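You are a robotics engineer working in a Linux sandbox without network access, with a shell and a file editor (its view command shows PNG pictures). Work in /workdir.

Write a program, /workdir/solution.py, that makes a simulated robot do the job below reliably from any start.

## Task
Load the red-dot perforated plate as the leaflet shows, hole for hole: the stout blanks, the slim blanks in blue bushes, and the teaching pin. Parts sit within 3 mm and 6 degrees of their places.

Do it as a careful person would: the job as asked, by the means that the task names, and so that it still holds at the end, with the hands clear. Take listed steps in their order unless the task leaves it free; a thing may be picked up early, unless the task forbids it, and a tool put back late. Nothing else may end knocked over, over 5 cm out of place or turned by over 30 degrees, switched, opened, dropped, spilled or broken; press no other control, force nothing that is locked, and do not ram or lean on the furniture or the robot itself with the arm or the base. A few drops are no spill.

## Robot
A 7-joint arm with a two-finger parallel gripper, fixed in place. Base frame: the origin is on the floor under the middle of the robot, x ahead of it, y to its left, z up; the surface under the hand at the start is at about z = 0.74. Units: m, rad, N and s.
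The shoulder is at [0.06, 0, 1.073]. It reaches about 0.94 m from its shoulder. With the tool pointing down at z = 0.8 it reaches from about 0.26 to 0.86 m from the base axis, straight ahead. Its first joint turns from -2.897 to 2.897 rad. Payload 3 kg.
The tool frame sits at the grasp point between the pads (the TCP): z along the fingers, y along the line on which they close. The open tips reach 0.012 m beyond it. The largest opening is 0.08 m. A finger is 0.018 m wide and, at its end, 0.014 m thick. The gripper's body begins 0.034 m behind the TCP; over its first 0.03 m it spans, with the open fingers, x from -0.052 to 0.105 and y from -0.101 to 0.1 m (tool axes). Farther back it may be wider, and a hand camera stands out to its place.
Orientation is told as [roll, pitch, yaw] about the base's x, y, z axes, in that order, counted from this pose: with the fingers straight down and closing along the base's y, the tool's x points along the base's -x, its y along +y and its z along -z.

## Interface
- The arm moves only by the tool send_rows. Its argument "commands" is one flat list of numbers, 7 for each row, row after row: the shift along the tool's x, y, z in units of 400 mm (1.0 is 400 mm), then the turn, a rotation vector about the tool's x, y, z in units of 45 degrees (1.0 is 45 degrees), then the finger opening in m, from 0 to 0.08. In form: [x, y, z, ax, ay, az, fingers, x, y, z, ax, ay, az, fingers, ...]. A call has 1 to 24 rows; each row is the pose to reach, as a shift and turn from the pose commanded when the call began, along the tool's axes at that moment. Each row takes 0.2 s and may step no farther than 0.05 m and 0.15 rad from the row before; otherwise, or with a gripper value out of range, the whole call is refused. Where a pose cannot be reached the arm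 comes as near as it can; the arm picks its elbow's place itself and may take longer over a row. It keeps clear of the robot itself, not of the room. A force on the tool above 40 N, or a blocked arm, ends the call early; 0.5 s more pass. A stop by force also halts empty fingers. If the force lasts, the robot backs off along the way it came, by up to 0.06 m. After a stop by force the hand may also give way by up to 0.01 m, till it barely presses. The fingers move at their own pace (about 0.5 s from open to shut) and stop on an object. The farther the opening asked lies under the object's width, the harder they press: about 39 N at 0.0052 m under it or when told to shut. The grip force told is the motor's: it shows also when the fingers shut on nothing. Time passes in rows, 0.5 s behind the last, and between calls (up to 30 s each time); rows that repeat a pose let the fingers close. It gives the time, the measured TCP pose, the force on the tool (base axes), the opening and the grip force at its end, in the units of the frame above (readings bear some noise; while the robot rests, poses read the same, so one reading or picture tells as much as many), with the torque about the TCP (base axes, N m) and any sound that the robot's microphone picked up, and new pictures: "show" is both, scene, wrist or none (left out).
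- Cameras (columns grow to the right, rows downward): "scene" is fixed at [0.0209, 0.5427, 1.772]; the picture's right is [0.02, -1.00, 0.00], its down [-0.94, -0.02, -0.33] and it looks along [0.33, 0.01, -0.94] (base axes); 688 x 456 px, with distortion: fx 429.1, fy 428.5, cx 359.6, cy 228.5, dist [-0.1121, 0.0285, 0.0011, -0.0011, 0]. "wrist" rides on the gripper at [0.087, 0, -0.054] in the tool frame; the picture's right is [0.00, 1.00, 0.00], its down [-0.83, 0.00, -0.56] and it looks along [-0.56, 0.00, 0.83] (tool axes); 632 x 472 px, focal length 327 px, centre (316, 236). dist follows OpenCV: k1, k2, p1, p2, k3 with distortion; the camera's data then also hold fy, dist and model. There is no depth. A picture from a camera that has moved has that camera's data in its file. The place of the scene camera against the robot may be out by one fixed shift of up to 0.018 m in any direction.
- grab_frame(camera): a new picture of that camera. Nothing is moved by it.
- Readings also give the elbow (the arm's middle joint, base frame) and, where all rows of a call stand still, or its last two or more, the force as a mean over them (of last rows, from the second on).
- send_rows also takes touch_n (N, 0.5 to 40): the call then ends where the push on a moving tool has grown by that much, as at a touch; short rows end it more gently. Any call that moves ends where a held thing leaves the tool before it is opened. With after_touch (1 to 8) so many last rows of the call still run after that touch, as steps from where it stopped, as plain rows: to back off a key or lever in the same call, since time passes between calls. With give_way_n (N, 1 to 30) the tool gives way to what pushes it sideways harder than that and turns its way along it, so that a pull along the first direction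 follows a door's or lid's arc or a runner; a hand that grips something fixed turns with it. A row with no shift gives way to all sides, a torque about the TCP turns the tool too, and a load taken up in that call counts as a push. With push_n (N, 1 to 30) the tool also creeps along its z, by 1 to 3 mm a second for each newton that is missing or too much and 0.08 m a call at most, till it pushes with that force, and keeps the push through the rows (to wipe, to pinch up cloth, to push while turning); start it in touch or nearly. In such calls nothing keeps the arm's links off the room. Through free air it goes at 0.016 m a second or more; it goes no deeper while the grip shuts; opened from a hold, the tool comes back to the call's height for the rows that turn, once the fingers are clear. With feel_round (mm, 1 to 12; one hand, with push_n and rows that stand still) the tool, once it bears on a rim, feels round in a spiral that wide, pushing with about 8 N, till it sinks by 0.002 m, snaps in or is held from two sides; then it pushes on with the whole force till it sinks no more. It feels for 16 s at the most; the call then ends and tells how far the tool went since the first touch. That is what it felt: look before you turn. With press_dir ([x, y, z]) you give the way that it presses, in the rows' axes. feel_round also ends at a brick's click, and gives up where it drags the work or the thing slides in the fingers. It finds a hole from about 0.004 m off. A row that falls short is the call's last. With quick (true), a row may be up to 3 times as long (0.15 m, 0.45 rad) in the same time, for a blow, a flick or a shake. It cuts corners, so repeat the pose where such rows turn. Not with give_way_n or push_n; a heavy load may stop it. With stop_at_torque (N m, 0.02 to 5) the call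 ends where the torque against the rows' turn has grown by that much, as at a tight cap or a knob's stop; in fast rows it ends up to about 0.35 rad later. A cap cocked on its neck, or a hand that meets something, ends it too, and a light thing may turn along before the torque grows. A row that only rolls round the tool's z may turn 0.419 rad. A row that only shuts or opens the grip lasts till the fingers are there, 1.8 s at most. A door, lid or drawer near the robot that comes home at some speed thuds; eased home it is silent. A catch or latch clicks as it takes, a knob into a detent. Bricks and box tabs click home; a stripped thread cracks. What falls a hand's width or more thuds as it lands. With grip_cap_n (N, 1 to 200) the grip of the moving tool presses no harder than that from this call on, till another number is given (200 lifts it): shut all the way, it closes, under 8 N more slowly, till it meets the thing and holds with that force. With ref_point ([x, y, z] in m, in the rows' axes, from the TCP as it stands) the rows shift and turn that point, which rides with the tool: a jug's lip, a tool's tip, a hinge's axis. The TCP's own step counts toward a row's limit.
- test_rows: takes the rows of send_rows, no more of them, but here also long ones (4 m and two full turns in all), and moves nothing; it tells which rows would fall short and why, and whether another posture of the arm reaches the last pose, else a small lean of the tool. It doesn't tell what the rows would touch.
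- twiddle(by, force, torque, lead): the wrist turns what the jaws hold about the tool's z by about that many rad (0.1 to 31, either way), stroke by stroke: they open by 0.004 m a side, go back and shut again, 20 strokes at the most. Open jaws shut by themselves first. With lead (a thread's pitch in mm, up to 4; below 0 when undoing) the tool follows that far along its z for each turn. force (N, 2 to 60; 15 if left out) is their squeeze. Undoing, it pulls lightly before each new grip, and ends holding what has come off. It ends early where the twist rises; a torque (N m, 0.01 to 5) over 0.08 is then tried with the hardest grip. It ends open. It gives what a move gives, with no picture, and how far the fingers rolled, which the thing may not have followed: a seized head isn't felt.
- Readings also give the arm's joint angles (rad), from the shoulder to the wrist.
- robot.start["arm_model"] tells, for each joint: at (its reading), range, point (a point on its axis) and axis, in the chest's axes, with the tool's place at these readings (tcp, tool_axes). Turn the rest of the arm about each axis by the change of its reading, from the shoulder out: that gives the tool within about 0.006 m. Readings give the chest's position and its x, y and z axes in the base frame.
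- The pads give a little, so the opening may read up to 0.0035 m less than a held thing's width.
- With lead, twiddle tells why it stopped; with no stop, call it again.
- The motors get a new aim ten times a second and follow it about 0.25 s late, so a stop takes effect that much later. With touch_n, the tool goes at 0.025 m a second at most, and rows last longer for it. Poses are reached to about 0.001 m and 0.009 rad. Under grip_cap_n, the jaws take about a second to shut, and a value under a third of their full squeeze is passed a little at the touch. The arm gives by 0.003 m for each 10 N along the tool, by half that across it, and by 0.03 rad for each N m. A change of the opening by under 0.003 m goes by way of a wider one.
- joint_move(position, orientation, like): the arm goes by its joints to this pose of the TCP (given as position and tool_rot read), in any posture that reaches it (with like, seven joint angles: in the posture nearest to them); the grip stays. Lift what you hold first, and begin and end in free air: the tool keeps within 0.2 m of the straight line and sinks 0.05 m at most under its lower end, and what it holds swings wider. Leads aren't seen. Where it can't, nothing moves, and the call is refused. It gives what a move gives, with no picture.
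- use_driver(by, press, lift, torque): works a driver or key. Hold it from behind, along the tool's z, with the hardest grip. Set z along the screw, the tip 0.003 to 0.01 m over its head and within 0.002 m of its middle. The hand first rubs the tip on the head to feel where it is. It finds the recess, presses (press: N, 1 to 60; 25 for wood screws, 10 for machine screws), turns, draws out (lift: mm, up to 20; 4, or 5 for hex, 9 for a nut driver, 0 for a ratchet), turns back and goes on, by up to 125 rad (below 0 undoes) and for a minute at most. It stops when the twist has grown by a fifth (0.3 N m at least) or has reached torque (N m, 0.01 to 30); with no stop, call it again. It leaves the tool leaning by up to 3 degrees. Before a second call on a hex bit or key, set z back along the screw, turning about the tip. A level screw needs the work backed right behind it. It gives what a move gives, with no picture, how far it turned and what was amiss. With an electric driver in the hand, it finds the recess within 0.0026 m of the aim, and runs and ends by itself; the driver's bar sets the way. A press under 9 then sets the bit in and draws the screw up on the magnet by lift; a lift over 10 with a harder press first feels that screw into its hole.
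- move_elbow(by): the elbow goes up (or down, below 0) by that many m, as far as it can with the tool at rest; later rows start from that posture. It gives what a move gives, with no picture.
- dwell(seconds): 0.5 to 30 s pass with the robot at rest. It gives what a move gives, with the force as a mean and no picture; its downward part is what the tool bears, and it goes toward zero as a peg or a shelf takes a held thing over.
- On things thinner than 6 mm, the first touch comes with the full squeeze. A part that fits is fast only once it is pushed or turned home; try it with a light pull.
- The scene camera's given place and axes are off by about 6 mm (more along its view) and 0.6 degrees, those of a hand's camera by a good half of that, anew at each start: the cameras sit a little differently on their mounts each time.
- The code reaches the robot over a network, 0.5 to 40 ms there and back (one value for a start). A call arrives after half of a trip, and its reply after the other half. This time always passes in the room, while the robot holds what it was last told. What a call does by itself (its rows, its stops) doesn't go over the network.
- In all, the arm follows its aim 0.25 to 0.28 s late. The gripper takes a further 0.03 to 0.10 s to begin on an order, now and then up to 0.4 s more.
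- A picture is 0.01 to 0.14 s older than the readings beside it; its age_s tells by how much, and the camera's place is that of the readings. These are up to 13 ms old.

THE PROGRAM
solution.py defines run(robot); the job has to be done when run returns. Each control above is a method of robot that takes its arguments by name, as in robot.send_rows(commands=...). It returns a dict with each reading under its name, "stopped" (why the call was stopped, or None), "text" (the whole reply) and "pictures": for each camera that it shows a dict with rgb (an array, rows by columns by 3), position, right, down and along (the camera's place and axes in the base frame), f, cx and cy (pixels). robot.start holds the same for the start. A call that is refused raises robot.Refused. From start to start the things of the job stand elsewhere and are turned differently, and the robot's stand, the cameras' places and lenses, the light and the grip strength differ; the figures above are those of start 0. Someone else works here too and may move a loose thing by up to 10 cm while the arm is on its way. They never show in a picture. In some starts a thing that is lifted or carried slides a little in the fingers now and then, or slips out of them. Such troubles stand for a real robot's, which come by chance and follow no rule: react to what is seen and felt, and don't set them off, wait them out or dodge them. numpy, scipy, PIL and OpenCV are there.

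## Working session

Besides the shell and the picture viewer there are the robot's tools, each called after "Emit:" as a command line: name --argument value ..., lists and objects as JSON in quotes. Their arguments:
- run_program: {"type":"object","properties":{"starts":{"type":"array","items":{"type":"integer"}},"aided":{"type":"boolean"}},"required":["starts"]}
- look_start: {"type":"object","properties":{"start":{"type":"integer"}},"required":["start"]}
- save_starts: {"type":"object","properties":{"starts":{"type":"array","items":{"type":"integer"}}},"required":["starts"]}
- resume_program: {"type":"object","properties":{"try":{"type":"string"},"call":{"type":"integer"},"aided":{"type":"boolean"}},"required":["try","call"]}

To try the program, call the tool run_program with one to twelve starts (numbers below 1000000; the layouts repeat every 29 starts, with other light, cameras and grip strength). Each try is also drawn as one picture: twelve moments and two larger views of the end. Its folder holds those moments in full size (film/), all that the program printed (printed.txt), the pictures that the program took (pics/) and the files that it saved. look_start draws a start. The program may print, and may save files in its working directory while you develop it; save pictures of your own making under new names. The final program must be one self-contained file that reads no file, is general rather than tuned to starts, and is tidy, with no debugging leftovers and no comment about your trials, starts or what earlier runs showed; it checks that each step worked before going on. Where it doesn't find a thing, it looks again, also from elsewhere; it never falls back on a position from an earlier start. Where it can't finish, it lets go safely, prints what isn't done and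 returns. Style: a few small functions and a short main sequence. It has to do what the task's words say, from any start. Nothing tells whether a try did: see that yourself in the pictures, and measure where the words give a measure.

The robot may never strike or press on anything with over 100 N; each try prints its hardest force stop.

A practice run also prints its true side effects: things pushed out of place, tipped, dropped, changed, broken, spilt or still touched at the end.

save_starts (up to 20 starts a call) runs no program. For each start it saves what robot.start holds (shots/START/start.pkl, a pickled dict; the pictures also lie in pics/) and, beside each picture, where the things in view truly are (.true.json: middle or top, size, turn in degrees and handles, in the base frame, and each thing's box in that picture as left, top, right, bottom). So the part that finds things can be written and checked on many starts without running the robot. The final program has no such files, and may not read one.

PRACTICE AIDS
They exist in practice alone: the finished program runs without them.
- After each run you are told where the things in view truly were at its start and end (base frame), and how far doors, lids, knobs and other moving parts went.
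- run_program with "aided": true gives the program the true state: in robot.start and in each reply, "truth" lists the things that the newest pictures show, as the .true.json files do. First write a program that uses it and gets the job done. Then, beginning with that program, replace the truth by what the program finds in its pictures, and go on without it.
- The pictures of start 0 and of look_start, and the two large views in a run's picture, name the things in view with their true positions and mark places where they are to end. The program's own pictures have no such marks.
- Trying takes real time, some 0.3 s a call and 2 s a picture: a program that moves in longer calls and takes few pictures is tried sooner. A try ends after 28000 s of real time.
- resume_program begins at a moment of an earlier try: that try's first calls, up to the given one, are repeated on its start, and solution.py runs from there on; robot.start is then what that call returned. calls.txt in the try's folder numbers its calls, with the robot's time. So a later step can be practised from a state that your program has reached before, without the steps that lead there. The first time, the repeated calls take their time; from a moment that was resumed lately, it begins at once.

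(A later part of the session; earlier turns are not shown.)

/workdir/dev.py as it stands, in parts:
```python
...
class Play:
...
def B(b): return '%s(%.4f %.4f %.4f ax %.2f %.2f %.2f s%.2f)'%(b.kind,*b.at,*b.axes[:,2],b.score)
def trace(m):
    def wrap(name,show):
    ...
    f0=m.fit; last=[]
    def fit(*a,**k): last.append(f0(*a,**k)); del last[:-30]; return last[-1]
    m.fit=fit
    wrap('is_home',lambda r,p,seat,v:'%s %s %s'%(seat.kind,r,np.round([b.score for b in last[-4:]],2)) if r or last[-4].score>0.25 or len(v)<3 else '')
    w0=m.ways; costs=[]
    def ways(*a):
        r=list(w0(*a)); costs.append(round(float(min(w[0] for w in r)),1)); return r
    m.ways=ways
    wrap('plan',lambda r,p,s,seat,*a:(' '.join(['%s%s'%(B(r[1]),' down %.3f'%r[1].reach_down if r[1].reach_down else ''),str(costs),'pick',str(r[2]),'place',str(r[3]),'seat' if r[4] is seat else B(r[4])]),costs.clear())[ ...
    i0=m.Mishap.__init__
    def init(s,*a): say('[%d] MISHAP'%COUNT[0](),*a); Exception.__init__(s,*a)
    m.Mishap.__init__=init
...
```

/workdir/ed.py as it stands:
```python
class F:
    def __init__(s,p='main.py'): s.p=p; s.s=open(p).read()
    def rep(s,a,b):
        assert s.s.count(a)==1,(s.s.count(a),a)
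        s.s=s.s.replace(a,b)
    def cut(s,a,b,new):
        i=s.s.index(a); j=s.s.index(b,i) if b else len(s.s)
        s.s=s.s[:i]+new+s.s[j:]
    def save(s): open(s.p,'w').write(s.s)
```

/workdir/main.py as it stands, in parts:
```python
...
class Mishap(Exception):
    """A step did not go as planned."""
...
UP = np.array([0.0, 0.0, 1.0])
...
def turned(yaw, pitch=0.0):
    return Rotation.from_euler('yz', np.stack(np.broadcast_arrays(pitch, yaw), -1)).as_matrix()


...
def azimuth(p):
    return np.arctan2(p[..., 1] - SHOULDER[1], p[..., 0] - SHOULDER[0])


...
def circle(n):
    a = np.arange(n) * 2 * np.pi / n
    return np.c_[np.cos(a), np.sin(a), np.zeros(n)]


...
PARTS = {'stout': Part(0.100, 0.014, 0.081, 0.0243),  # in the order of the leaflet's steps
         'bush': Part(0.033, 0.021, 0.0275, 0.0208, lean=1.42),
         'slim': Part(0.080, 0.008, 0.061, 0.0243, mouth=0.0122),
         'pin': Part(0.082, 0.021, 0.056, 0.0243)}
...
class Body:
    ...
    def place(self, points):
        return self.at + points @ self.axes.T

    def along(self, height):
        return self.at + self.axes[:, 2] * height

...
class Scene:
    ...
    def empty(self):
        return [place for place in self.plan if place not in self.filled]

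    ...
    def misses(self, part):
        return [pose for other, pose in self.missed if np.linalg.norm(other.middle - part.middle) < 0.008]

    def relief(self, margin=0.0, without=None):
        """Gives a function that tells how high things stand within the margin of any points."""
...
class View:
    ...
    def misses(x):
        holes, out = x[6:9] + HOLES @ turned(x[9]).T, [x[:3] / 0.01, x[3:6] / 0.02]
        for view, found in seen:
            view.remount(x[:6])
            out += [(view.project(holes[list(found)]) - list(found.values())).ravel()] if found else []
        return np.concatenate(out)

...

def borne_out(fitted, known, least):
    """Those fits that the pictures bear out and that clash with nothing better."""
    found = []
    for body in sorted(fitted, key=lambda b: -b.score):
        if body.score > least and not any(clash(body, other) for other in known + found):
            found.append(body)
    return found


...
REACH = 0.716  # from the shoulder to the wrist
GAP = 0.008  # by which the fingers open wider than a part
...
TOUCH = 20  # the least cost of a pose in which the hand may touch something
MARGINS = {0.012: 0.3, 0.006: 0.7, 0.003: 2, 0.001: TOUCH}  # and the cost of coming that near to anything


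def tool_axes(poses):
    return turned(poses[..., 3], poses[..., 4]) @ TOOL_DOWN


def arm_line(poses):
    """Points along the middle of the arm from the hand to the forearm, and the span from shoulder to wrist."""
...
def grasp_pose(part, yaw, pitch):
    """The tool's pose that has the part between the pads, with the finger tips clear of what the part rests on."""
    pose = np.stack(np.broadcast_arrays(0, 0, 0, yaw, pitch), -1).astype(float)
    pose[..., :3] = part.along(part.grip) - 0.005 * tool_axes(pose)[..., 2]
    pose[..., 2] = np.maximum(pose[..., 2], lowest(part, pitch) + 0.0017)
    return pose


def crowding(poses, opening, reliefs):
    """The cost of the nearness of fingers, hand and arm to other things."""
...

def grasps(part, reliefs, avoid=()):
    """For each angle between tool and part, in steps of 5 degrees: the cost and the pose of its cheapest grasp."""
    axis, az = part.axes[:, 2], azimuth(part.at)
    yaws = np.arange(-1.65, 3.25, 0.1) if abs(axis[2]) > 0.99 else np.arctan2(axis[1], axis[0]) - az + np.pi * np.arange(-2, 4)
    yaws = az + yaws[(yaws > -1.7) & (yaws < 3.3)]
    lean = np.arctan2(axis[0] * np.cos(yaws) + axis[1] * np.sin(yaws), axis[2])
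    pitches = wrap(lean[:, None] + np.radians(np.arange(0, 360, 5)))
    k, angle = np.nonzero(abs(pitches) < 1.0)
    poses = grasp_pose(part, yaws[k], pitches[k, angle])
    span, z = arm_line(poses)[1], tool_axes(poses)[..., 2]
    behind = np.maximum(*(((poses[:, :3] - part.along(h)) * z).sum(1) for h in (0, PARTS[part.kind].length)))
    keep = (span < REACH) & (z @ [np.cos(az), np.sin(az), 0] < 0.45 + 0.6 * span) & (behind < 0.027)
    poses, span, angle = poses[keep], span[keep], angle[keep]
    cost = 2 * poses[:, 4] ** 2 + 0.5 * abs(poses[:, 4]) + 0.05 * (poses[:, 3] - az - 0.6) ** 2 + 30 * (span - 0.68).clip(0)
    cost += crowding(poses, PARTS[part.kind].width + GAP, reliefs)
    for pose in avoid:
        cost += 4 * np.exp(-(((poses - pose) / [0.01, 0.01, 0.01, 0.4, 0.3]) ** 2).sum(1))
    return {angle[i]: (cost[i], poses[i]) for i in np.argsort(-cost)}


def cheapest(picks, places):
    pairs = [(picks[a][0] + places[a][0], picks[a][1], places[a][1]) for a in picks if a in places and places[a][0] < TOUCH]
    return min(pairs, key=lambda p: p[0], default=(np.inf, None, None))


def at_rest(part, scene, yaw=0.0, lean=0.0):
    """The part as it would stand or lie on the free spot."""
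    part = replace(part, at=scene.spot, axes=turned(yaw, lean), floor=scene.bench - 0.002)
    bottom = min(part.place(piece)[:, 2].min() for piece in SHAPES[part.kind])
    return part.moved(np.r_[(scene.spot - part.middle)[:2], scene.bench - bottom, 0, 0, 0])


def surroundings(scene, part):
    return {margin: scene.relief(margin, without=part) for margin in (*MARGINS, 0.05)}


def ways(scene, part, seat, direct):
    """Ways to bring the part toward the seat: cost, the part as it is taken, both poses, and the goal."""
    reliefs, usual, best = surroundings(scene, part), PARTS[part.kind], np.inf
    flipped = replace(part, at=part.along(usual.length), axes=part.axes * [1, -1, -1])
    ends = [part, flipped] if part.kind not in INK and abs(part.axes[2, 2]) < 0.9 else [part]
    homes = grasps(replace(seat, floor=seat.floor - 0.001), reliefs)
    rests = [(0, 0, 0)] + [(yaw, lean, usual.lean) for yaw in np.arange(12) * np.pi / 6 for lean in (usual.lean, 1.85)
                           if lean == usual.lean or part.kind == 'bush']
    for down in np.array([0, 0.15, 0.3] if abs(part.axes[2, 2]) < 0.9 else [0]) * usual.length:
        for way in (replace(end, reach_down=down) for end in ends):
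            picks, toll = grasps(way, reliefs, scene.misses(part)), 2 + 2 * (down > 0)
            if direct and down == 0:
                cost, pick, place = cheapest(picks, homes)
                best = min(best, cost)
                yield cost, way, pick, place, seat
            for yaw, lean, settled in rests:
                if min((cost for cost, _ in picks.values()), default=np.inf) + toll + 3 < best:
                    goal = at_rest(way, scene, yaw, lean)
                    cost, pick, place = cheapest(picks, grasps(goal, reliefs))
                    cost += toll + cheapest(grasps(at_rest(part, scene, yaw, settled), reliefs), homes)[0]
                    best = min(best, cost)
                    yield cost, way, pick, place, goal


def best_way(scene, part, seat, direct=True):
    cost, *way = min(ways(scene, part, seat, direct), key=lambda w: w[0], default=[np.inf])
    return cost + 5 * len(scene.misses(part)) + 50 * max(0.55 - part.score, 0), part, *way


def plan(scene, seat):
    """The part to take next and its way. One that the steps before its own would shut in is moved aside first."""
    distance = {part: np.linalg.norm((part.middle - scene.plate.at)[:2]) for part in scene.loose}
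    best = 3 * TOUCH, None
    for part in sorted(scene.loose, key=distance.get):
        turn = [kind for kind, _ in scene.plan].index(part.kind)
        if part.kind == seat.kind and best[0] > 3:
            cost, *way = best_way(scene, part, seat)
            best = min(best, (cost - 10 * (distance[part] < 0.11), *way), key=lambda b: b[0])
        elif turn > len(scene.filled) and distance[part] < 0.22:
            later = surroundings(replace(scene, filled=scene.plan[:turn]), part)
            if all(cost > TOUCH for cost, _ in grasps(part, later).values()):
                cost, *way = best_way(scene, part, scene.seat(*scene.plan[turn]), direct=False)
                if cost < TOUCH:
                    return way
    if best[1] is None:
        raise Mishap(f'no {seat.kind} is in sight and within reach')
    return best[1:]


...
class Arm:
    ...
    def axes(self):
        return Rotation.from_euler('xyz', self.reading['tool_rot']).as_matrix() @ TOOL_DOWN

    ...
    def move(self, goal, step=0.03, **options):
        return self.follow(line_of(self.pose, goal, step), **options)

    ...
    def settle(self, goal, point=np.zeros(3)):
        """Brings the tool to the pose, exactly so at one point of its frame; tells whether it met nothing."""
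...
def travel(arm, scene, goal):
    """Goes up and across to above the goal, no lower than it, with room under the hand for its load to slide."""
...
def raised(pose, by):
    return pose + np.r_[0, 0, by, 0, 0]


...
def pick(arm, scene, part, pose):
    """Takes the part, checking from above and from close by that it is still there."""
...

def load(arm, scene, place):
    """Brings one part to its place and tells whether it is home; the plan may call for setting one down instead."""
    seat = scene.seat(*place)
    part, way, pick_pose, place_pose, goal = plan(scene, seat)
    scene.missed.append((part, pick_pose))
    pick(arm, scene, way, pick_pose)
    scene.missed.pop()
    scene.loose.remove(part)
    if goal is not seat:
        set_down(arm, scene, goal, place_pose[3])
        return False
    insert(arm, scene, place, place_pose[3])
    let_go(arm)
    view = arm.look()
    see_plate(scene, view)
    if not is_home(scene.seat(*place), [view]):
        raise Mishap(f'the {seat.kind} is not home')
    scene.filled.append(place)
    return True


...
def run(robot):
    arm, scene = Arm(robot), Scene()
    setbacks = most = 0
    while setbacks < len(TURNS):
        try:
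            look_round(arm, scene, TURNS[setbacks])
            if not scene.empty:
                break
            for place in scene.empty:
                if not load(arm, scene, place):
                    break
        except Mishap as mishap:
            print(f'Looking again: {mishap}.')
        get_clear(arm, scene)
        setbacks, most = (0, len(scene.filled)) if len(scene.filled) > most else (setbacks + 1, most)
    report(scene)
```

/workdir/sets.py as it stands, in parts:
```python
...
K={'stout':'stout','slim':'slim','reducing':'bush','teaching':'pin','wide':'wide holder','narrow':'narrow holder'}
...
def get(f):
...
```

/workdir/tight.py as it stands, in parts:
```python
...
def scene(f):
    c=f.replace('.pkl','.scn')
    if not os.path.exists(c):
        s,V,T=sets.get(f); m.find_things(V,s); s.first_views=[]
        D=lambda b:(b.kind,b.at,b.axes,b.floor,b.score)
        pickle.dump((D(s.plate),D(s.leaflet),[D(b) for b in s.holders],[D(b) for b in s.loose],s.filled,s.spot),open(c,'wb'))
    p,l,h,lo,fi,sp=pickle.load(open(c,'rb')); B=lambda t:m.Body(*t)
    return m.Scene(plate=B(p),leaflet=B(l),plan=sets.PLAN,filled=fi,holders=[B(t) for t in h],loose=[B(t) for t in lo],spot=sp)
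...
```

View /workdir/tmp/a.png

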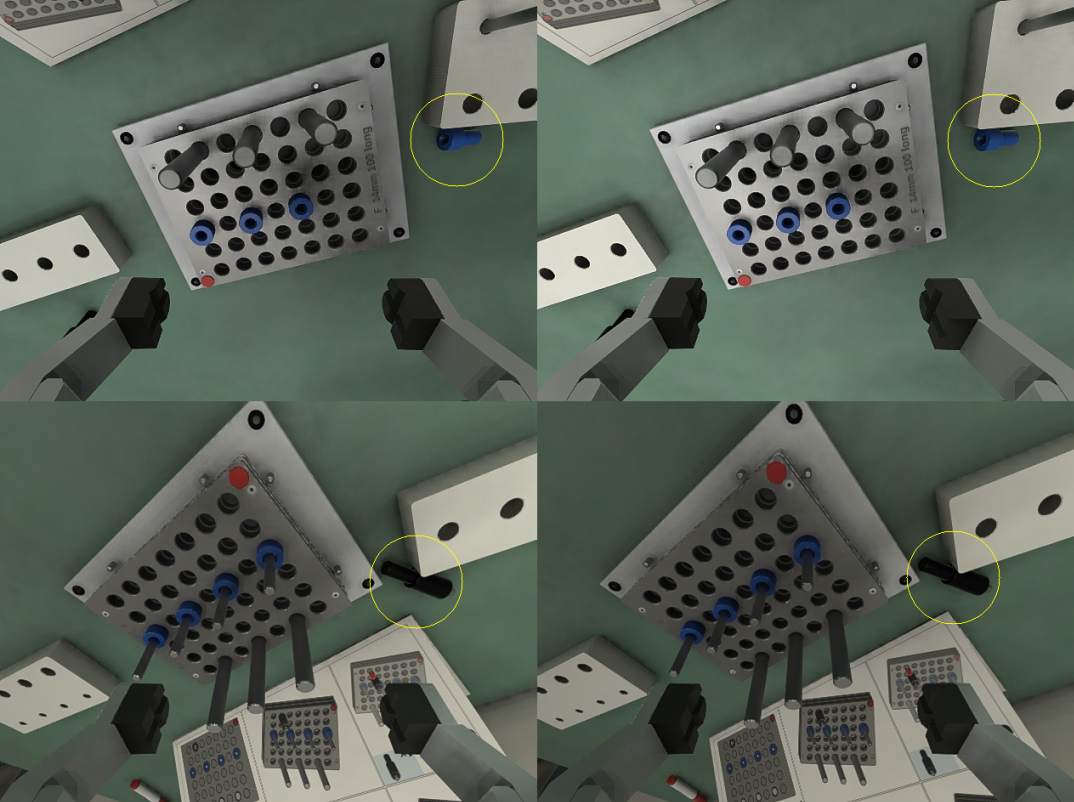

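```bash
cd /workdir; cat > t18.py <<'EOF'
from ed import F
f=F()
f.cut('def grasps(part, reliefs, avoid=()):','def cheapest(','''def strain(poses, avoid=()):
    """The cost of the arm's posture, which is endless out of reach, and of being near to poses that failed."""
    az, span, z = azimuth(poses), arm_line(poses)[1], tool_axes(poses)[..., 2]
    cost = 2 * poses[:, 4] ** 2 + 0.5 * abs(poses[:, 4]) + 0.05 * (poses[:, 3] - az - 0.6) ** 2 + 30 * (span - 0.68).clip(0)
    for pose in avoid:
        cost += 4 * np.exp(-(((poses - pose) / [0.01, 0.01, 0.01, 0.4, 0.3]) ** 2).sum(1))
    return np.where((span < REACH) & (z[:, 0] * np.cos(az) + z[:, 1] * np.sin(az) < 0.45 + 0.6 * span), cost, np.inf)


def yaws_for(part, step):
    """The yaws within the wrist's range; for a fallen part, in such steps from its own."""
    axis, az = part.axes[:, 2], azimuth(part.at)
    if abs(axis[2]) > 0.99:
        return az + np.arange(-1.65, 3.25, 0.1)
    return az + np.arange((np.arctan2(axis[1], axis[0]) - az + 1.7) % step - 1.7, 3.3, step)


def grasps(part, reliefs, avoid=()):
    """For each angle between tool and part, in steps of 5 degrees: the cost and the pose of its cheapest grasp."""
    axis, yaws = part.axes[:, 2], yaws_for(part, np.pi)
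    lean = np.arctan2(axis[0] * np.cos(yaws) + axis[1] * np.sin(yaws), axis[2])
    pitches = wrap(lean[:, None] + np.radians(np.arange(0, 360, 5)))
    k, angle = np.nonzero(abs(pitches) < 1.0)
    poses = grasp_pose(part, yaws[k], pitches[k, angle])
    cost, z = strain(poses, avoid), tool_axes(poses)[..., 2]
    behind = np.maximum(*(((poses[:, :3] - part.along(h)) * z).sum(1) for h in (0, PARTS[part.kind].length)))
    keep = (cost < np.inf) & (behind < 0.027)
    poses, angle = poses[keep], angle[keep]
    cost = cost[keep] + crowding(poses, PARTS[part.kind].width + GAP, reliefs)
    return {angle[i]: (cost[i], poses[i]) for i in np.argsort(-cost)}


def least(options):
    return min((cost for cost, _ in options.values()), default=np.inf)


''')
f.rep("if min((cost for cost, _ in picks.values()), default=np.inf) + toll + 3 < best:","if least(picks) + toll + 3 < best:")
f.rep("if all(cost > TOUCH for cost, _ in grasps(part, later).values()):","if least(grasps(part, later)) > TOUCH:")
f.rep("def borne_out(fitted, known, least):","def borne_out(fitted, known, bar):")
f.rep("if body.score > least and not","if body.score > bar and not")
f.cut('def best_way(','def plan(','''def shoves(scene, part):
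    """Ways to push a fallen part into the open with shut fingers, along or across it. They have no goal."""
    usual, reliefs, all_things = PARTS[part.kind], surroundings(scene, part), surroundings(scene, None)
    choices = yaws_for(part, np.pi / 2), np.linspace(-0.6, 0.6, 5), (-0.006, 0, 0.006), (0.016, 0.024, 0.034)
    yaw, pitch, aside, back = (values.ravel() for values in np.meshgrid(*choices))
    for share, turn in SHOVES:
        ahead, left, _ = turned(np.arctan2(part.axes[1, 2], part.axes[0, 2]) + turn).T
        contacts = grasp_pose(replace(part, reach_down=usual.grip - share * usual.length), yaw, pitch)
        contacts[:, :3] += np.outer(aside, left)
        starts = contacts - np.outer(back, np.r_[ahead, 0, 0])
        cost = strain(starts, scene.misses(part)) + crowding(starts, 0, all_things)
        for far in np.arange(0.01, 0.13, 0.015):
            moved, ends = part.moved(np.r_[far * ahead, 0, 0, 0]), contacts + np.r_[(far - 0.01) * ahead, 0, 0]
            core, free = moved.along(np.linspace(0, usual.length, 9)[:, None]), cost < TOUCH
            if not free.any() or (core[:, 2] < reliefs[0.001](core)).any():
                break
            cost[free] = np.maximum(cost[free], strain(ends[free]) + crowding(ends[free], 0, reliefs))
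            best = cost.argmin()
            yield 8 + 30 * far + cost[best] + 2 * least(grasps(moved, reliefs)), part, starts[best], ends[best], None


def best_way(scene, part, seat, direct=True):
    cost, *way = min(ways(scene, part, seat, direct), key=lambda w: w[0], default=[np.inf])
    cost += 5 * len(scene.misses(part))
    if cost > TOUCH and abs(part.axes[2, 2]) < 0.9:
        cost, *way = min([(cost, *way), *shoves(scene, part)], key=lambda w: w[0])
    return cost + 50 * max(0.55 - part.score, 0), part, *way


def next_place(scene):
    """Of the step at hand, the hole on the far side from its parts, so that none passes over one that is home."""
    places = [place for place in scene.empty if place[0] == scene.empty[0][0]]
    side = sum((part.at - scene.plate.at for part in scene.loose if part.kind == places[0][0]), 0 * UP)
    return min(places, key=lambda place: side @ scene.seat(*place).at)


''')
f.rep('''MARGINS = {0.012: 0.3, 0.006: 0.7, 0.003: 2, 0.001: TOUCH}  # and the cost of coming that near to anything
''','''MARGINS = {0.012: 0.3, 0.006: 0.7, 0.003: 2, 0.001: TOUCH}  # and the cost of coming that near to anything
SHOVES = [(end, end * np.pi + skew) for end in (0, 1) for skew in (-0.15, 0, 0.15)]  # place along the part, direction
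SHOVES += [(share, side * np.pi / 2) for share in (0.1, 0.9) for side in (-1, 1)]
''')
f.cut('def load(arm, scene, place):','    pick(arm, scene, way','''def shove(arm, scene, start, end):
    arm.opening = 0.001
    travel(arm, scene, raised(start, 0.04))
    if not (arm.move(raised(start, 0.04), 0.02, touch_n=8) and arm.settle(raised(start, 0.04))
            and arm.move(raised(start, 0.004), 0.005, touch_n=5) and arm.settle(start) and arm.move(end, 0.005, touch_n=5)):
        raise Mishap('the hand met something while it pushed a part into the open')


def load(arm, scene, place):
    """Brings one part to its place and tells whether it is home; the plan may call for moving one aside instead."""
    seat = scene.seat(*place)
    part, way, pick_pose, place_pose, goal = plan(scene, seat)
    scene.missed.append((part, pick_pose))
    if goal is None:
        shove(arm, scene, pick_pose, place_pose)
        return False
''')
f.rep('''            for place in scene.empty:
                if not load(arm, scene, place):
                    break
''','''            while scene.empty and load(arm, scene, next_place(scene)):
                pass
''')
f.save()
f=F('dev.py')
f.rep("'seat' if r[4] is seat else B(r[4])","'seat' if r[4] is seat else 'SHOVE)' if r[4] is None else B(r[4])")
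f.save()
EOF
python t18.py; python sets.py x runs/025_start0 runs/025_start11 runs/025_start1 2>&1 | tail -3; ls sets/025*; cat > t19.py <<'EOF'
import sys,time,numpy as np,main as m,tight,dev
for f in sys.argv[1:]:
    s=tight.scene(f); place=m.next_place(s); t=time.time()
    part,way,a,b,goal=m.plan(s,s.seat(*place))
    print(f,'%.1fs'%(time.time()-t),place,dev.B(part),a,b,goal)
    for w in sorted(m.shoves(s,part),key=lambda w:w[0])[:6]: print('   %.1f'%w[0],w[2],w[3],np.linalg.norm(w[3]-w[2]).round(3))
EOF
python t19.py sets/025_start0_334.pkl sets/025_start0_277.pkl sets/025_start11_555.pkl sets/025_start11_596.pkl
```

```text
sets/025_start0_187.pkl
sets/025_start0_277.pkl
sets/025_start0_30.pkl
sets/025_start0_334.pkl
sets/025_start0_364.pkl
sets/025_start0_412.pkl
sets/025_start0_460.pkl
sets/025_start0_508.pkl
sets/025_start0_556.pkl
sets/025_start0_604.pkl
sets/025_start0_94.pkl
sets/025_start11_181.pkl
sets/025_start11_250.pkl
sets/025_start11_30.pkl
sets/025_start11_438.pkl
sets/025_start11_488.pkl
sets/025_start11_555.pkl
sets/025_start11_596.pkl
sets/025_start11_651.pkl
sets/025_start11_699.pkl
sets/025_start11_747.pkl
sets/025_start11_77.pkl
sets/025_start11_795.pkl
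sets/025_start11_843.pkl
sets/025_start1_100.pkl
sets/025_start1_156.pkl
sets/025_start1_186.pkl
sets/025_start1_234.pkl
sets/025_start1_282.pkl
sets/025_start1_32.pkl
sets/025_start1_330.pkl
sets/025_start1_378.pkl
sets/025_start1_426.pkl
sets/025_start0_334.pkl 2.8s ('bush', 20) bush(0.5373 0.4505 0.7463 ax -0.49 0.86 0.16 s0.90) [ 0.5054  0.4981  0.7563  0.5235 -0.3   ] [ 0.5579  0.3641  0.7563  0.5235 -0.3   ] None
   17.4 [ 0.5054  0.4981  0.7563  0.5235 -0.3   ] [ 0.5579  0.3641  0.7563  0.5235 -0.3   ] 0.144
   23.5 [ 0.5054  0.4981  0.7563  0.5235 -0.3   ] [ 0.5525  0.378   0.7563  0.5235 -0.3   ] 0.129
   84.8 [0.5405 0.4259 0.7532 0.5235 0.    ] [0.5208 0.4762 0.7532 0.5235 0.    ] 0.054
   85.8 [0.5441 0.4267 0.7532 0.5235 0.    ] [0.5171 0.4735 0.7532 0.5235 0.    ] 0.054
   86.8 [ 0.5054  0.4981  0.7563  0.5235 -0.3   ] [ 0.547   0.392   0.7563  0.5235 -0.3   ] 0.114
   87.3 [0.5538 0.4202 0.7532 0.5235 0.    ] [0.5139 0.4702 0.7532 0.5235 0.    ] 0.064
sets/025_start0_277.pkl 2.3s ('bush', 18) bush(0.8050 0.3764 0.7403 ax 0.00 -0.00 1.00 s0.90) [ 0.8032  0.3753  0.7723  0.5178 -0.4363] [ 0.4113  0.5674  0.7964  1.6684 -0.4363] Body(kind='bush', at=array([0.4111, 0.5695, 0.7584]), axes=array([[1., 0., 0.],
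       [0., 1., 0.],
       [0., 0., 1.]]), floor=np.float64(0.7792413334467755), score=0.0, reach_down=0.0)
   10.8 [ 0.7708  0.3861  0.7556  0.4178 -0.3   ] [ 0.8009  0.3704  0.7556  0.4178 -0.3   ] 0.034
   10.9 [ 0.7789  0.3517  0.7747  0.5178 -0.3   ] [ 0.7989  0.3792  0.7747  0.5178 -0.3   ] 0.034
   11.0 [ 0.823   0.3461  0.7774  0.8178 -0.6   ] [ 0.7989  0.37    0.7774  0.8178 -0.6   ] 0.034
   11.0 [ 0.8268  0.3496  0.7774  0.7178 -0.6   ] [ 0.7994  0.3697  0.7774  0.7178 -0.6   ] 0.034
   11.0 [ 0.7788  0.3518  0.7556  0.4178 -0.3   ] [ 0.7988  0.3793  0.7556  0.4178 -0.3   ] 0.034
   11.0 [ 0.83    0.3539  0.7774  0.5178 -0.6   ] [ 0.7998  0.3696  0.7774  0.5178 -0.6   ] 0.034
sets/025_start11_555.pkl 2.7s ('pin', 5) pin(0.4689 0.6381 0.7502 ax 0.25 0.97 -0.00 s0.86) [ 0.4824  0.6915  0.755   1.3228 -0.1722] [ 0.2136  0.4853  0.7543  2.0944 -0.1745] Body(kind='pin', at=array([0.2412, 0.4375, 0.7493]), axes=array([[-0.   , -0.866, -0.5  ],
       [ 0.   , -0.5  ,  0.866],
       [-1.   ,  0.   ,  0.   ]]), floor=np.float64(0.7372384086407825), score=np.float64(0.8610229885420992), reach_down=np.float64(0.0))
sets/025_start11_596.pkl 2.0s ('pin', 5) pin(0.4689 0.6381 0.7505 ax 0.24 0.97 -0.01 s0.84) [ 0.4824  0.6916  0.7551  1.324  -0.1686] [ 0.2136  0.4853  0.7545  2.0944 -0.1745] Body(kind='pin', at=array([0.2412, 0.4376, 0.7496]), axes=array([[-0.   , -0.866, -0.5  ],
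       [ 0.   , -0.5  ,  0.866],
       [-1.   ,  0.   ,  0.   ]]), floor=np.float64(0.7374959035942864), score=np.float64(0.84279963290761), reach_down=np.float64(0.0))
```

```bash
cd /workdir; grep -E "plan|stop@" runs/025_start11/trace.txt | tail -6 | cut -c1-260; cat > t20.py <<'EOF'
import sys,time,numpy as np,main as m,tight,dev,cv2
from main import *
s=tight.scene(sys.argv[1]); part=[p for p in s.loose if abs(p.axes[2,2])<0.9][0]; scene=s
usual, reliefs, all_things = PARTS[part.kind], surroundings(scene, part), surroundings(scene, None)
print(sorted((round(c,1),p.round(3).tolist()) for c,p in grasps(part,reliefs).values())[:3])
choices = yaws_for(part, np.pi / 2), np.linspace(-0.6, 0.6, 5), (-0.006, 0, 0.006), (0.016, 0.024, 0.034)
yaw, pitch, aside, back = (values.ravel() for values in np.meshgrid(*choices))
for share, turn in SHOVES:
    ahead, left, _ = turned(np.arctan2(part.axes[1, 2], part.axes[0, 2]) + turn).T
    contacts = grasp_pose(replace(part, reach_down=usual.grip - share * usual.length), yaw, pitch)
    contacts[:, :3] += np.outer(aside, left)
    starts = contacts - np.outer(back, np.r_[ahead, 0, 0])
    c=crowding(starts, 0, all_things); cost = strain(starts) + c; i=cost.argmin()
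    core=part.moved(np.r_[0.01*ahead,0,0,0]).along(np.linspace(0, usual.length, 9)[:, None])
    print(share,round(turn,2),cost[i].round(1),starts[i],aside[i],back[i],(core[:, 2] < reliefs[0.001](core)).astype(int))
g=np.stack(np.meshgrid(np.arange(0.15,-0.15,-0.0005),np.arange(0.15,-0.15,-0.0005),[0],indexing='ij'),-1)[:,:,0]+part.middle
im=((s.relief()(g)-s.bench)*1000).clip(0,100)**0.5*25
cv2.imwrite('tmp/a.png',np.uint8(im))
EOF
python t20.py sets/025_start11_555.pkl
```

```text
[488 0.6s] plan slim(0.2198 0.4351 0.7440 ax -0.00 1.00 0.01 s0.87) [3.3] pick [0.2198 0.4993 0.7559 1.5709 0.6909] place [ 0.5492  0.4276  0.8186  1.3719 -0.8727] seat
[511 0.6s] plan pin(0.4656 0.8037 0.7399 ax -0.00 -0.00 1.00 s0.90) [4.8] pick [0.4634 0.8009 0.7994 4.0535 0.7854] place [0.4971 0.4138 0.8139 3.3047 0.7854] seat
[555 1.6s] plan pin(0.4689 0.6381 0.7502 ax 0.25 0.97 -0.00 s0.86) [45.1] pick [ 0.4824  0.6915  0.755   1.3228 -0.1721] place [ 0.2193  0.4885  0.7542  1.5708 -0.1745] pin(0.2193 0.4334 0.7493 ax 0.00 1.00 0.00 s0.86)
   stop@566 stopped in row 9: the force on the tool changed by as much as was asked; the commanded pos [0.8, 0.1, 0.0]
[596 2.1s] plan pin(0.4689 0.6382 0.7501 ax 0.24 0.97 0.00 s0.84) [48.2] pick [ 0.4824  0.6916  0.7551  1.3236 -0.1762] place [ 0.2207  0.4872  0.7545  1.5708 -0.1745] pin(0.2207 0.4321 0.7496 ax 0.00 1.00 0.00 s0.84)
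   stop@603 stopped in row 9: the force on the tool changed by as much as was asked; the commanded pos [0.5, -0.3, 0.5]
[(np.float64(39.1), [0.482, 0.692, 0.755, 1.323, -0.172]), (np.float64(40.6), [0.482, 0.691, 0.755, 1.323, -0.259]), (np.float64(44.1), [0.482, 0.691, 0.755, 1.323, -0.347])]
0 -0.15 37.3 [0.4526 0.6186 0.755  2.8936 0.3   ] 0.006 0.024 [0 0 0 0 0 0 0 0 0]
0 0.0 39.9 [0.4577 0.6244 0.755  2.8936 0.3   ] 0.006 0.016 [0 0 0 0 0 0 0 0 0]
0 0.15 41.0 [0.4599 0.6231 0.755  2.8936 0.3   ] 0.006 0.016 [0 0 0 0 0 0 0 0 0]
1 2.99 51.2 [ 0.489   0.7319  0.7557  1.3228 -0.6   ] -0.006 0.016 [0 0 0 0 0 0 0 0 0]
1 3.14 50.3 [ 0.4864  0.7318  0.7557  1.3228 -0.6   ] -0.006 0.016 [0 0 0 0 0 0 0 0 0]
1 3.29 49.5 [ 0.4839  0.7313  0.7557  1.3228 -0.6   ] -0.006 0.016 [0 0 0 0 0 0 0 0 0]
0.1 -1.57 48.5 [ 0.4554  0.6438  0.755   2.8936 -0.3   ] -0.006 0.016 [0 0 0 0 0 0 0 0 0]
0.1 1.57 35.1 [0.5053 0.6435 0.7552 1.3228 0.    ] -0.006 0.034 [0 0 1 0 0 0 0 0 0]
0.9 -1.57 37.3 [ 0.4552  0.7223  0.7549  1.3228 -0.3   ] 0.006 0.034 [0 0 0 0 0 0 0 0 0]
0.9 1.57 50.3 [ 0.5007  0.6984  0.7549  1.3228 -0.3   ] 0.006 0.016 [0 0 1 0 0 0 0 0 0]
```

View /workdir/tmp/a.png

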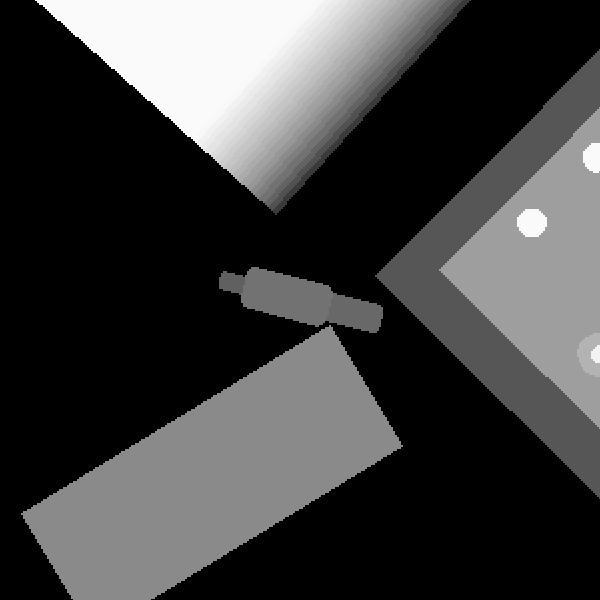

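```bash
cd /workdir; ls -d runs/*/ | tr '\n' ' '; for r in runs/01[6-9]_* runs/02[0-4]_*; do [ -f $r/log.pkl ] && [ -z "$(ls sets/$(basename $r)_* 2>/dev/null)" ] && grep -qE "not in the fingers|DROPPED" $r/trace.txt && python sets.py x $r; done; cat > t21.py <<'EOF'
import pickle,glob,numpy as np,sets
seen=[]
for f in sorted(glob.glob('sets/*.pkl'),key=lambda f:(f.rsplit('_',1)[0],int(f[:-4].rsplit('_',1)[1]))):
    T=pickle.load(open(f,'rb'))[1]; new=[]
    for t in T:
        k=sets.K.get(t['name'].split()[0])
        if k in('stout','slim','bush','pin') and 20<t['tilt']<160:
            key=(f.rsplit('_',1)[0],k)
            if not any(key==a and np.linalg.norm(np.subtract(t['centre'],c))<0.01 for a,c in seen): seen.append((key,t['centre'])); new.append(k)
    if new: print(f,*new)
EOF
python t21.py | tee tmp/lying.txt
```

```text
runs/002_start1/ runs/004_start4/ runs/005_start4/ runs/006_start12/ runs/006_start4/ runs/007_start11/ runs/007_start2/ runs/007_start21/ runs/007_start22/ runs/007_start24/ runs/007_start9/ runs/008_start9/ runs/009_start9/ runs/010_start11/ runs/010_start13/ runs/010_start2/ runs/010_start21/ runs/010_start24/ runs/010_start5/ runs/011_start4/ runs/012_start4/ runs/013_start1/ runs/013_start3/ runs/013_start7/ runs/013_start8/ runs/014_start3/ runs/015_start11/ runs/015_start2/ runs/015_start21/ runs/015_start5/ runs/016_start18/ runs/016_start2/ runs/016_start24/ runs/016_start5/ runs/017_start0/ runs/017_start10/ runs/017_start14/ runs/017_start6/ runs/017_start9/ runs/018_start12/ runs/018_start15/ runs/018_start16/ runs/018_start17/ runs/018_start19/ runs/018_start20/ runs/019_start0/ runs/020_start6/ runs/021_start14/ runs/022_start28/ runs/023_start28/ runs/024_start13/ runs/024_start22/ runs/024_start23/ runs/024_start25/ runs/024_start26/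 runs/024_start27/ runs/024_start3/ runs/024_start9/ runs/025_start0/ runs/025_start1/ runs/025_start11/ runs/025_start14/ sets/013_start1_196.pkl bush
sets/015_start2_31.pkl bush
sets/015_start21_230.pkl bush
sets/015_start21_313.pkl bush
sets/015_start21_398.pkl bush
sets/016_start18_274.pkl bush
sets/016_start18_345.pkl bush
sets/016_start2_30.pkl bush
sets/016_start2_196.pkl bush
sets/016_start24_210.pkl bush
sets/017_start0_277.pkl stout slim
sets/017_start14_284.pkl pin slim slim
sets/017_start6_295.pkl stout pin slim slim
sets/017_start9_279.pkl stout pin slim slim
sets/019_start0_30.pkl bush
sets/019_start0_82.pkl stout
sets/019_start0_150.pkl stout
sets/019_start0_218.pkl bush
sets/025_start0_94.pkl stout
sets/025_start0_277.pkl bush
sets/025_start1_100.pkl stout
sets/025_start11_438.pkl slim
sets/025_start11_488.pkl slim
sets/025_start11_555.pkl pin
```

```bash
cd /workdir; cat > t22.py <<'EOF'
import sys,time,numpy as np,main as m,tight,dev,sets
for f in sys.argv[1:]:
    s=tight.scene(f)
    for part in list(s.loose):
        if abs(part.axes[2,2])>0.9: continue
        place=[p for p in s.plan if p[0]==part.kind and p not in s.filled]
        if not place: continue
        k=s.plan.index(place[0]); order=list(m.PARTS); 
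        t=m.replace(s,filled=[p for p in s.plan if p in s.filled or order.index(p[0])<order.index(part.kind)],loose=[p for p in s.loose if order.index(p.kind)>=order.index(part.kind)])
        t0=time.time(); c=min((w[0] for w in m.ways(t,part,t.seat(*place[0]),True)),default=np.inf)
        sh=min((w[0] for w in m.shoves(t,part)),default=np.inf) if c>20 else None
        print(f[5:-4],part.kind,((part.middle-s.plate.at)@s.plate.axes).round(3),'r %.2f'%np.linalg.norm((part.middle-m.SHOULDER)[:2]),'cost %.1f'%c,sh,'%.0fs'%(time.time()-t0),flush=True)
EOF
F=$(cut -d' ' -f1 tmp/lying.txt); (python t22.py $(echo "$F" | sed -n '1~2p') > tmp/l1.txt 2>&1 &  python t22.py $(echo "$F" | sed -n '2~2p') > tmp/l2.txt 2>&1; wait); sort tmp/l1.txt tmp/l2.txt
```

```text
Still running in the background as job /tmp/bash_jobs.1000/16763bc52f81 (pid 24097).
```

```bash
cd /workdir; sort tmp/l1.txt tmp/l2.txt
```

```text
013_start1_196 bush [ 0.445 -0.054 -0.03 ] r 0.78 cost 4.9 None 1s
015_start21_230 bush [-0.191 -0.219 -0.029] r 0.49 cost 4.0 None 1s
015_start21_313 bush [ 0.224 -0.183 -0.029] r 0.52 cost 4.6 None 1s
015_start21_398 bush [-0.2   -0.201 -0.028] r 0.51 cost 3.9 None 1s
015_start2_31 bush [ 0.144 -0.012 -0.029] r 0.67 cost 8.4 None 6s
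016_start18_274 bush [-0.022 -0.23  -0.03 ] r 0.51 cost 4.8 None 1s
016_start18_345 bush [-0.152 -0.307 -0.03 ] r 0.49 cost 3.3 None 1s
016_start24_210 bush [-0.161 -0.23  -0.03 ] r 0.50 cost 2.9 None 1s
016_start2_196 bush [ 0.212 -0.228 -0.03 ] r 0.49 cost 3.3 None 1s
016_start2_30 bush [ 0.144 -0.012 -0.029] r 0.67 cost 8.5 None 9s
017_start0_277 slim [ 0.161 -0.037 -0.029] r 0.63 cost 6.0 None 2s
017_start0_277 stout [-0.236 -0.074 -0.014] r 0.72 cost 8.1 None 3s
017_start14_284 pin [-0.004 -0.145 -0.028] r 0.52 cost 6.1 None 1s
017_start14_284 slim [ 0.137  0.027 -0.036] r 0.70 cost 60.1 142.59809761105487 2s
017_start14_284 slim [ 0.23   0.042 -0.005] r 0.73 cost 3.4 None 0s
017_start6_295 pin [-0.156 -0.385 -0.029] r 0.36 cost 3.7 None 1s
017_start6_295 slim [ 0.141  0.084 -0.035] r 0.68 cost 7.4 None 1s
017_start6_295 slim [ 0.358  0.083 -0.036] r 0.71 cost 59.3 inf 3s
017_start6_295 stout [-0.183  0.11  -0.032] r 0.77 cost 35.1 79.7343600500212 3s
017_start9_279 pin [-0.284  0.185 -0.029] r 0.86 cost inf inf 1s
017_start9_279 slim [ 0.092  0.031 -0.02 ] r 0.63 cost 58.5 inf 2s
017_start9_279 slim [ 0.201 -0.027 -0.037] r 0.58 cost 51.8 11.489178601760765 3s
017_start9_279 stout [-0.023  0.021  0.007] r 0.63 cost 42.2 36.86064471166137 2s
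019_start0_150 bush [-0.007 -0.027  0.012] r 0.66 cost 5.6 None 2s
019_start0_150 stout [-0.124 -0.211 -0.032] r 0.54 cost 3.5 None 0s
019_start0_218 bush [ 0.247 -0.161 -0.03 ] r 0.51 cost 3.1 None 0s
019_start0_30 bush [-0.007 -0.027  0.012] r 0.66 cost 5.6 None 2s
019_start0_82 bush [-0.007 -0.027  0.012] r 0.66 cost 5.6 None 3s
019_start0_82 stout [-0.116 -0.248 -0.032] r 0.51 cost 3.4 None 0s
025_start0_277 bush [ 0.181 -0.002 -0.03 ] r 0.66 cost 58.8 17.515184319292622 2s
025_start0_94 stout [-0.246 -0.093 -0.032] r 0.71 cost 7.4 None 1s
025_start11_438 slim [ 0.141 -0.006 -0.027] r 0.67 cost 5.7 None 4s
025_start11_488 slim [-0.196 -0.213 -0.034] r 0.50 cost 3.3 None 2s
025_start11_555 pin [-0.155  0.113 -0.028] r 0.80 cost 44.5 inf 3s
025_start1_100 stout [-0.352  0.157 -0.032] r 0.95 cost inf inf 1s
```

```bash
cd /workdir; cat > rel.py <<'EOF'
import sys,numpy as np,main as m,tight,cv2
def pic(s,marks=()):
    g=s.plate.place(np.stack(np.meshgrid(np.arange(-0.45,0.5,0.001),np.arange(0.25,-0.15,-0.001),[0]),-1)[:,:,0])
    im=cv2.cvtColor(np.uint8(((s.relief()(g)-s.bench)*1000).clip(0,100)**0.5*22+30),cv2.COLOR_GRAY2BGR)
    def px(p): q=(p-s.plate.at)@s.plate.axes; return int((q[0]+0.45)*1000),int((0.25-q[1])*1000)
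    for p in s.loose:
        if abs(p.axes[2,2])<0.9: cv2.line(im,px(p.at),px(p.along(m.PARTS[p.kind].length)),(0,0,255),2)
    cv2.circle(im,px(m.SHOULDER),850,(255,0,0),1)
    for a,b in marks: cv2.arrowedLine(im,px(a[:3]),px(b[:3]),(0,255,0),1)
    return im
if __name__=='__main__':
    cv2.imwrite('tmp/a.png',np.vstack([pic(tight.scene(f)) for f in sys.argv[1:]]))
EOF
python rel.py sets/017_start14_284.pkl sets/017_start6_295.pkl sets/017_start9_279.pkl
```

```text
(no output)
```

View /workdir/tmp/a.png

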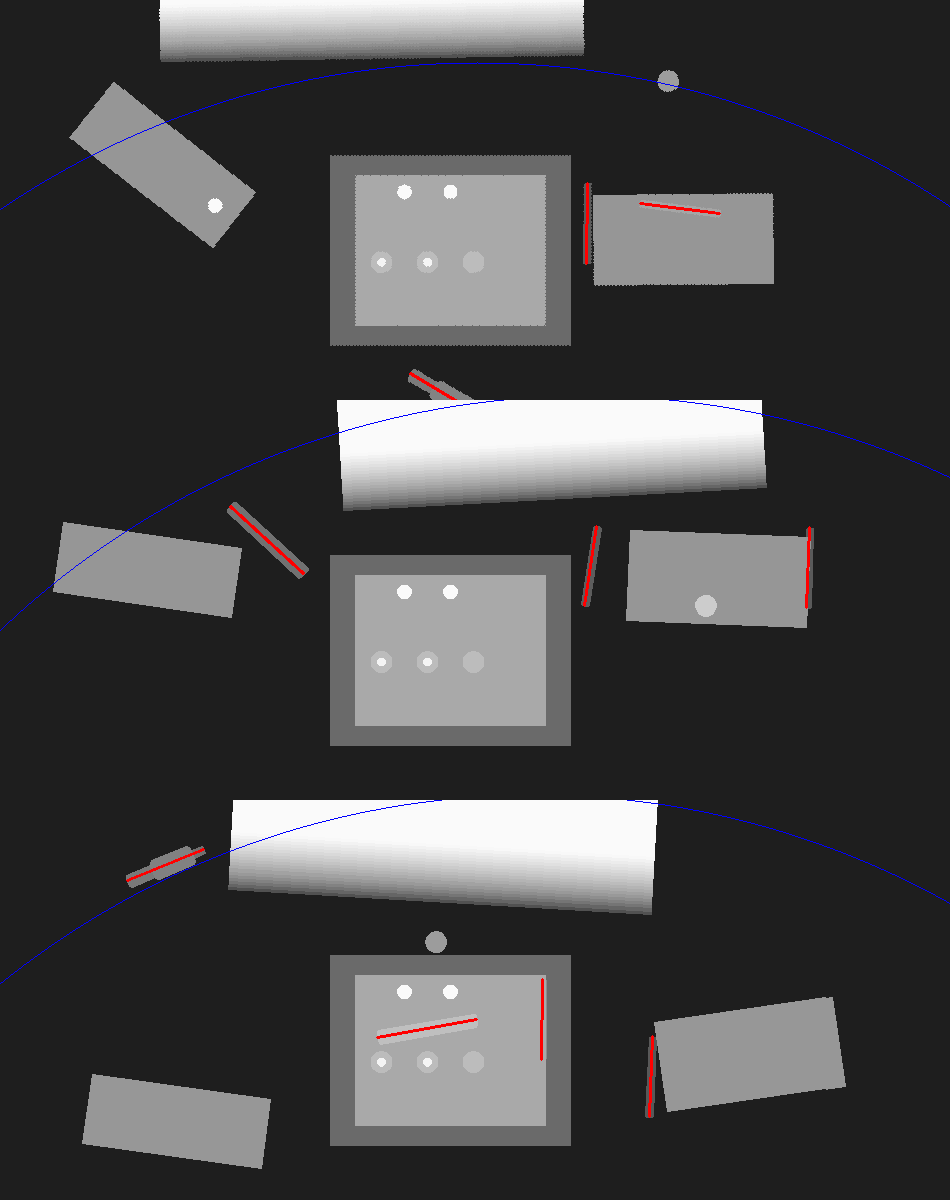

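```bash
cd /workdir; ls sets/*_3?.scn | wc -l; cat > fallen.py <<'EOF'
"""random rest positions of a dropped part in seen scenes (crude rolling model)"""
import sys,glob,pickle,numpy as np,main as m,tight
def scenes():
    out={}
    for f in sorted(glob.glob('sets/*_3?.scn')):
        s=tight.scene(f.replace('.scn','.pkl'))
        if len(s.loose)==12 and len(s.holders)==2: out[int(f.split('start')[1].split('_')[0])%29]=f.replace('.scn','.pkl')
    return out
def sample(seed):
    rng=np.random.default_rng(seed); S=scenes(); f=S[rng.choice(sorted(S))]; s=tight.scene(f)
    k=rng.integers(12); plan=s.plan[2::-1]+s.plan[3:]; kind,hole=plan[k]; s.filled=plan[:k]
    for kk,_ in plan[:k+1]:
        src=min((p for p in s.loose if p.kind==kk),key=lambda p:np.linalg.norm(p.middle-s.plate.at)); s.loose.remove(src)
    R=s.relief(); P=m.PARTS[kind]; pts=np.concatenate([np.concatenate([a[:32:4]*(1-t)+a[-32::4]*t for t in np.linspace(0,1,12)]+[a[::4]]) for a in m.SHAPES[kind]])
    if kind in('stout','slim'): pts=np.concatenate([m.circle(8)*(P.width/2-0.0002)+h*m.UP for h in np.linspace(0,P.length,30)])
    def at(c,h):
        s2=m.replace(s,spot=np.r_[c[:2],s.bench]); return m.replace(m.at_rest(m.Body(kind,c,np.eye(3),score=0.85),s2,h,P.lean))
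    def hit(c,h):
        q=at(c,h).place(pts); b=q[:,2]<R(q)-0.0005; return q[b].mean(0) if b.any() else None
    while True:
        t=rng.random()**1.5; c=src.at*(1-t)+t*s.seat(kind,hole).at+np.r_[rng.normal(0,0.05,2),0]; h=rng.uniform(0,2*np.pi)
        if hit(c,h) is None: break
    d=np.array([-np.sin(h),np.cos(h),0])*0.001
    for _ in range(int(rng.exponential(70))):
        q=hit(c+d,h)
        if q is None: c=c+d; continue
        if rng.random()<0.6:
            c=c-d; sg=np.sign(np.cross(c-q,d)[2]) or 1
            for _ in range(int(rng.uniform(10,70))):
                c2=q+m.turned(sg*0.0175)@(c-q)
                if hit(c2,h+sg*0.0175) is not None: break
                c,h=c2,h+sg*0.0175
        c=c-d*rng.exponential(3)*(hit(c-d*8,h) is None)
        break
    part=at(c,h); s.loose.append(part); return s,part,(kind,hole)
if __name__=='__main__':
    import time
    print(sorted(scenes()))
    for seed in range(int(sys.argv[1]),int(sys.argv[2])):
        s,part,place=sample(seed); c=min((w[0] for w in m.ways(s,part,s.seat(*place),True)),default=np.inf)
        print(seed,part.kind,'r %.2f'%np.linalg.norm((part.middle-m.SHOULDER)[:2]),'%.1f'%c,flush=True)
EOF
(python fallen.py 0 100 > tmp/f1.txt 2>&1 & python fallen.py 100 200 > tmp/f2.txt 2>&1; wait); head -1 tmp/f1.txt; cat tmp/f1.txt tmp/f2.txt | awk '$3=="r"{n[$2]++; if($5>20||$5=="inf"){b[$2]++; s=s" "$1}} END{for(k in n)print k,b[k],"/",n[k]; print s}'
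```

```text
25
[0, 1, 2, 3, 4, 5, 6, 7, 8, 9, 10, 11, 12, 14, 15, 16, 17, 18, 19, 20, 21, 24]
slim 41 / 72
stout 19 / 41
bush 31 / 62
pin 8 / 25
 0 2 5 7 8 10 11 14 15 16 19 20 21 24 27 28 29 30 34 35 36 42 43 47 48 49 52 55 56 57 58 59 62 64 70 71 73 76 77 81 84 86 89 92 94 95 96 97 99 100 102 103 104 106 113 114 118 119 120 122 123 126 127 128 129 130 133 136 138 139 145 148 150 151 152 153 154 155 156 157 159 162 163 165 166 168 169 170 172 180 182 184 187 190 191 192 194 195 198
```

```bash
cd /workdir; cat > rel2.py <<'EOF'
import sys,numpy as np,main as m,cv2,fallen
def pic(s,part,txt,marks=()):
    c=(part.middle-s.plate.at)@s.plate.axes
    g=s.plate.place(np.stack(np.meshgrid(c[0]+np.arange(-0.13,0.13,0.001)[:260],c[1]+np.arange(0.12,-0.12,-0.001)[:240],[0]),-1)[:,:,0])
    H=s.relief()(g); im=cv2.cvtColor(np.uint8(((H-s.bench)*1000).clip(0,100)**0.5*22+30),cv2.COLOR_GRAY2BGR)
    im[H!=s.relief(0,part)(g)]=(0,0,255)
    def px(p): q=(p-s.plate.at)@s.plate.axes-c; return int((q[0]+0.13)*1000),int((0.12-q[1])*1000)
    cv2.circle(im,px(m.SHOULDER),850,(255,0,0),1); cv2.putText(im,txt,(3,14),0,0.45,(0,255,255),1); im[-1]=im[:,-1]=(0,128,0)
    for a,b in marks: cv2.arrowedLine(im,px(a[:3]),px(b[:3]),(0,255,0),1)
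    return im
def sheet(ims,n=5):
    ims=ims+[0*ims[0]]*(-len(ims)%n); cv2.imwrite('tmp/a.png',np.vstack([np.hstack(ims[i:i+n]) for i in range(0,len(ims),n)]))
if __name__=='__main__':
    sheet([pic(*fallen.sample(int(a))[:2],a) for a in sys.argv[1:]])
EOF
python rel2.py 0 2 5 7 8 10 11 14 15 16 19 20 21 24 27 28 29 30 34 35 36 42 43 47 48
```

```text
(no output)
```

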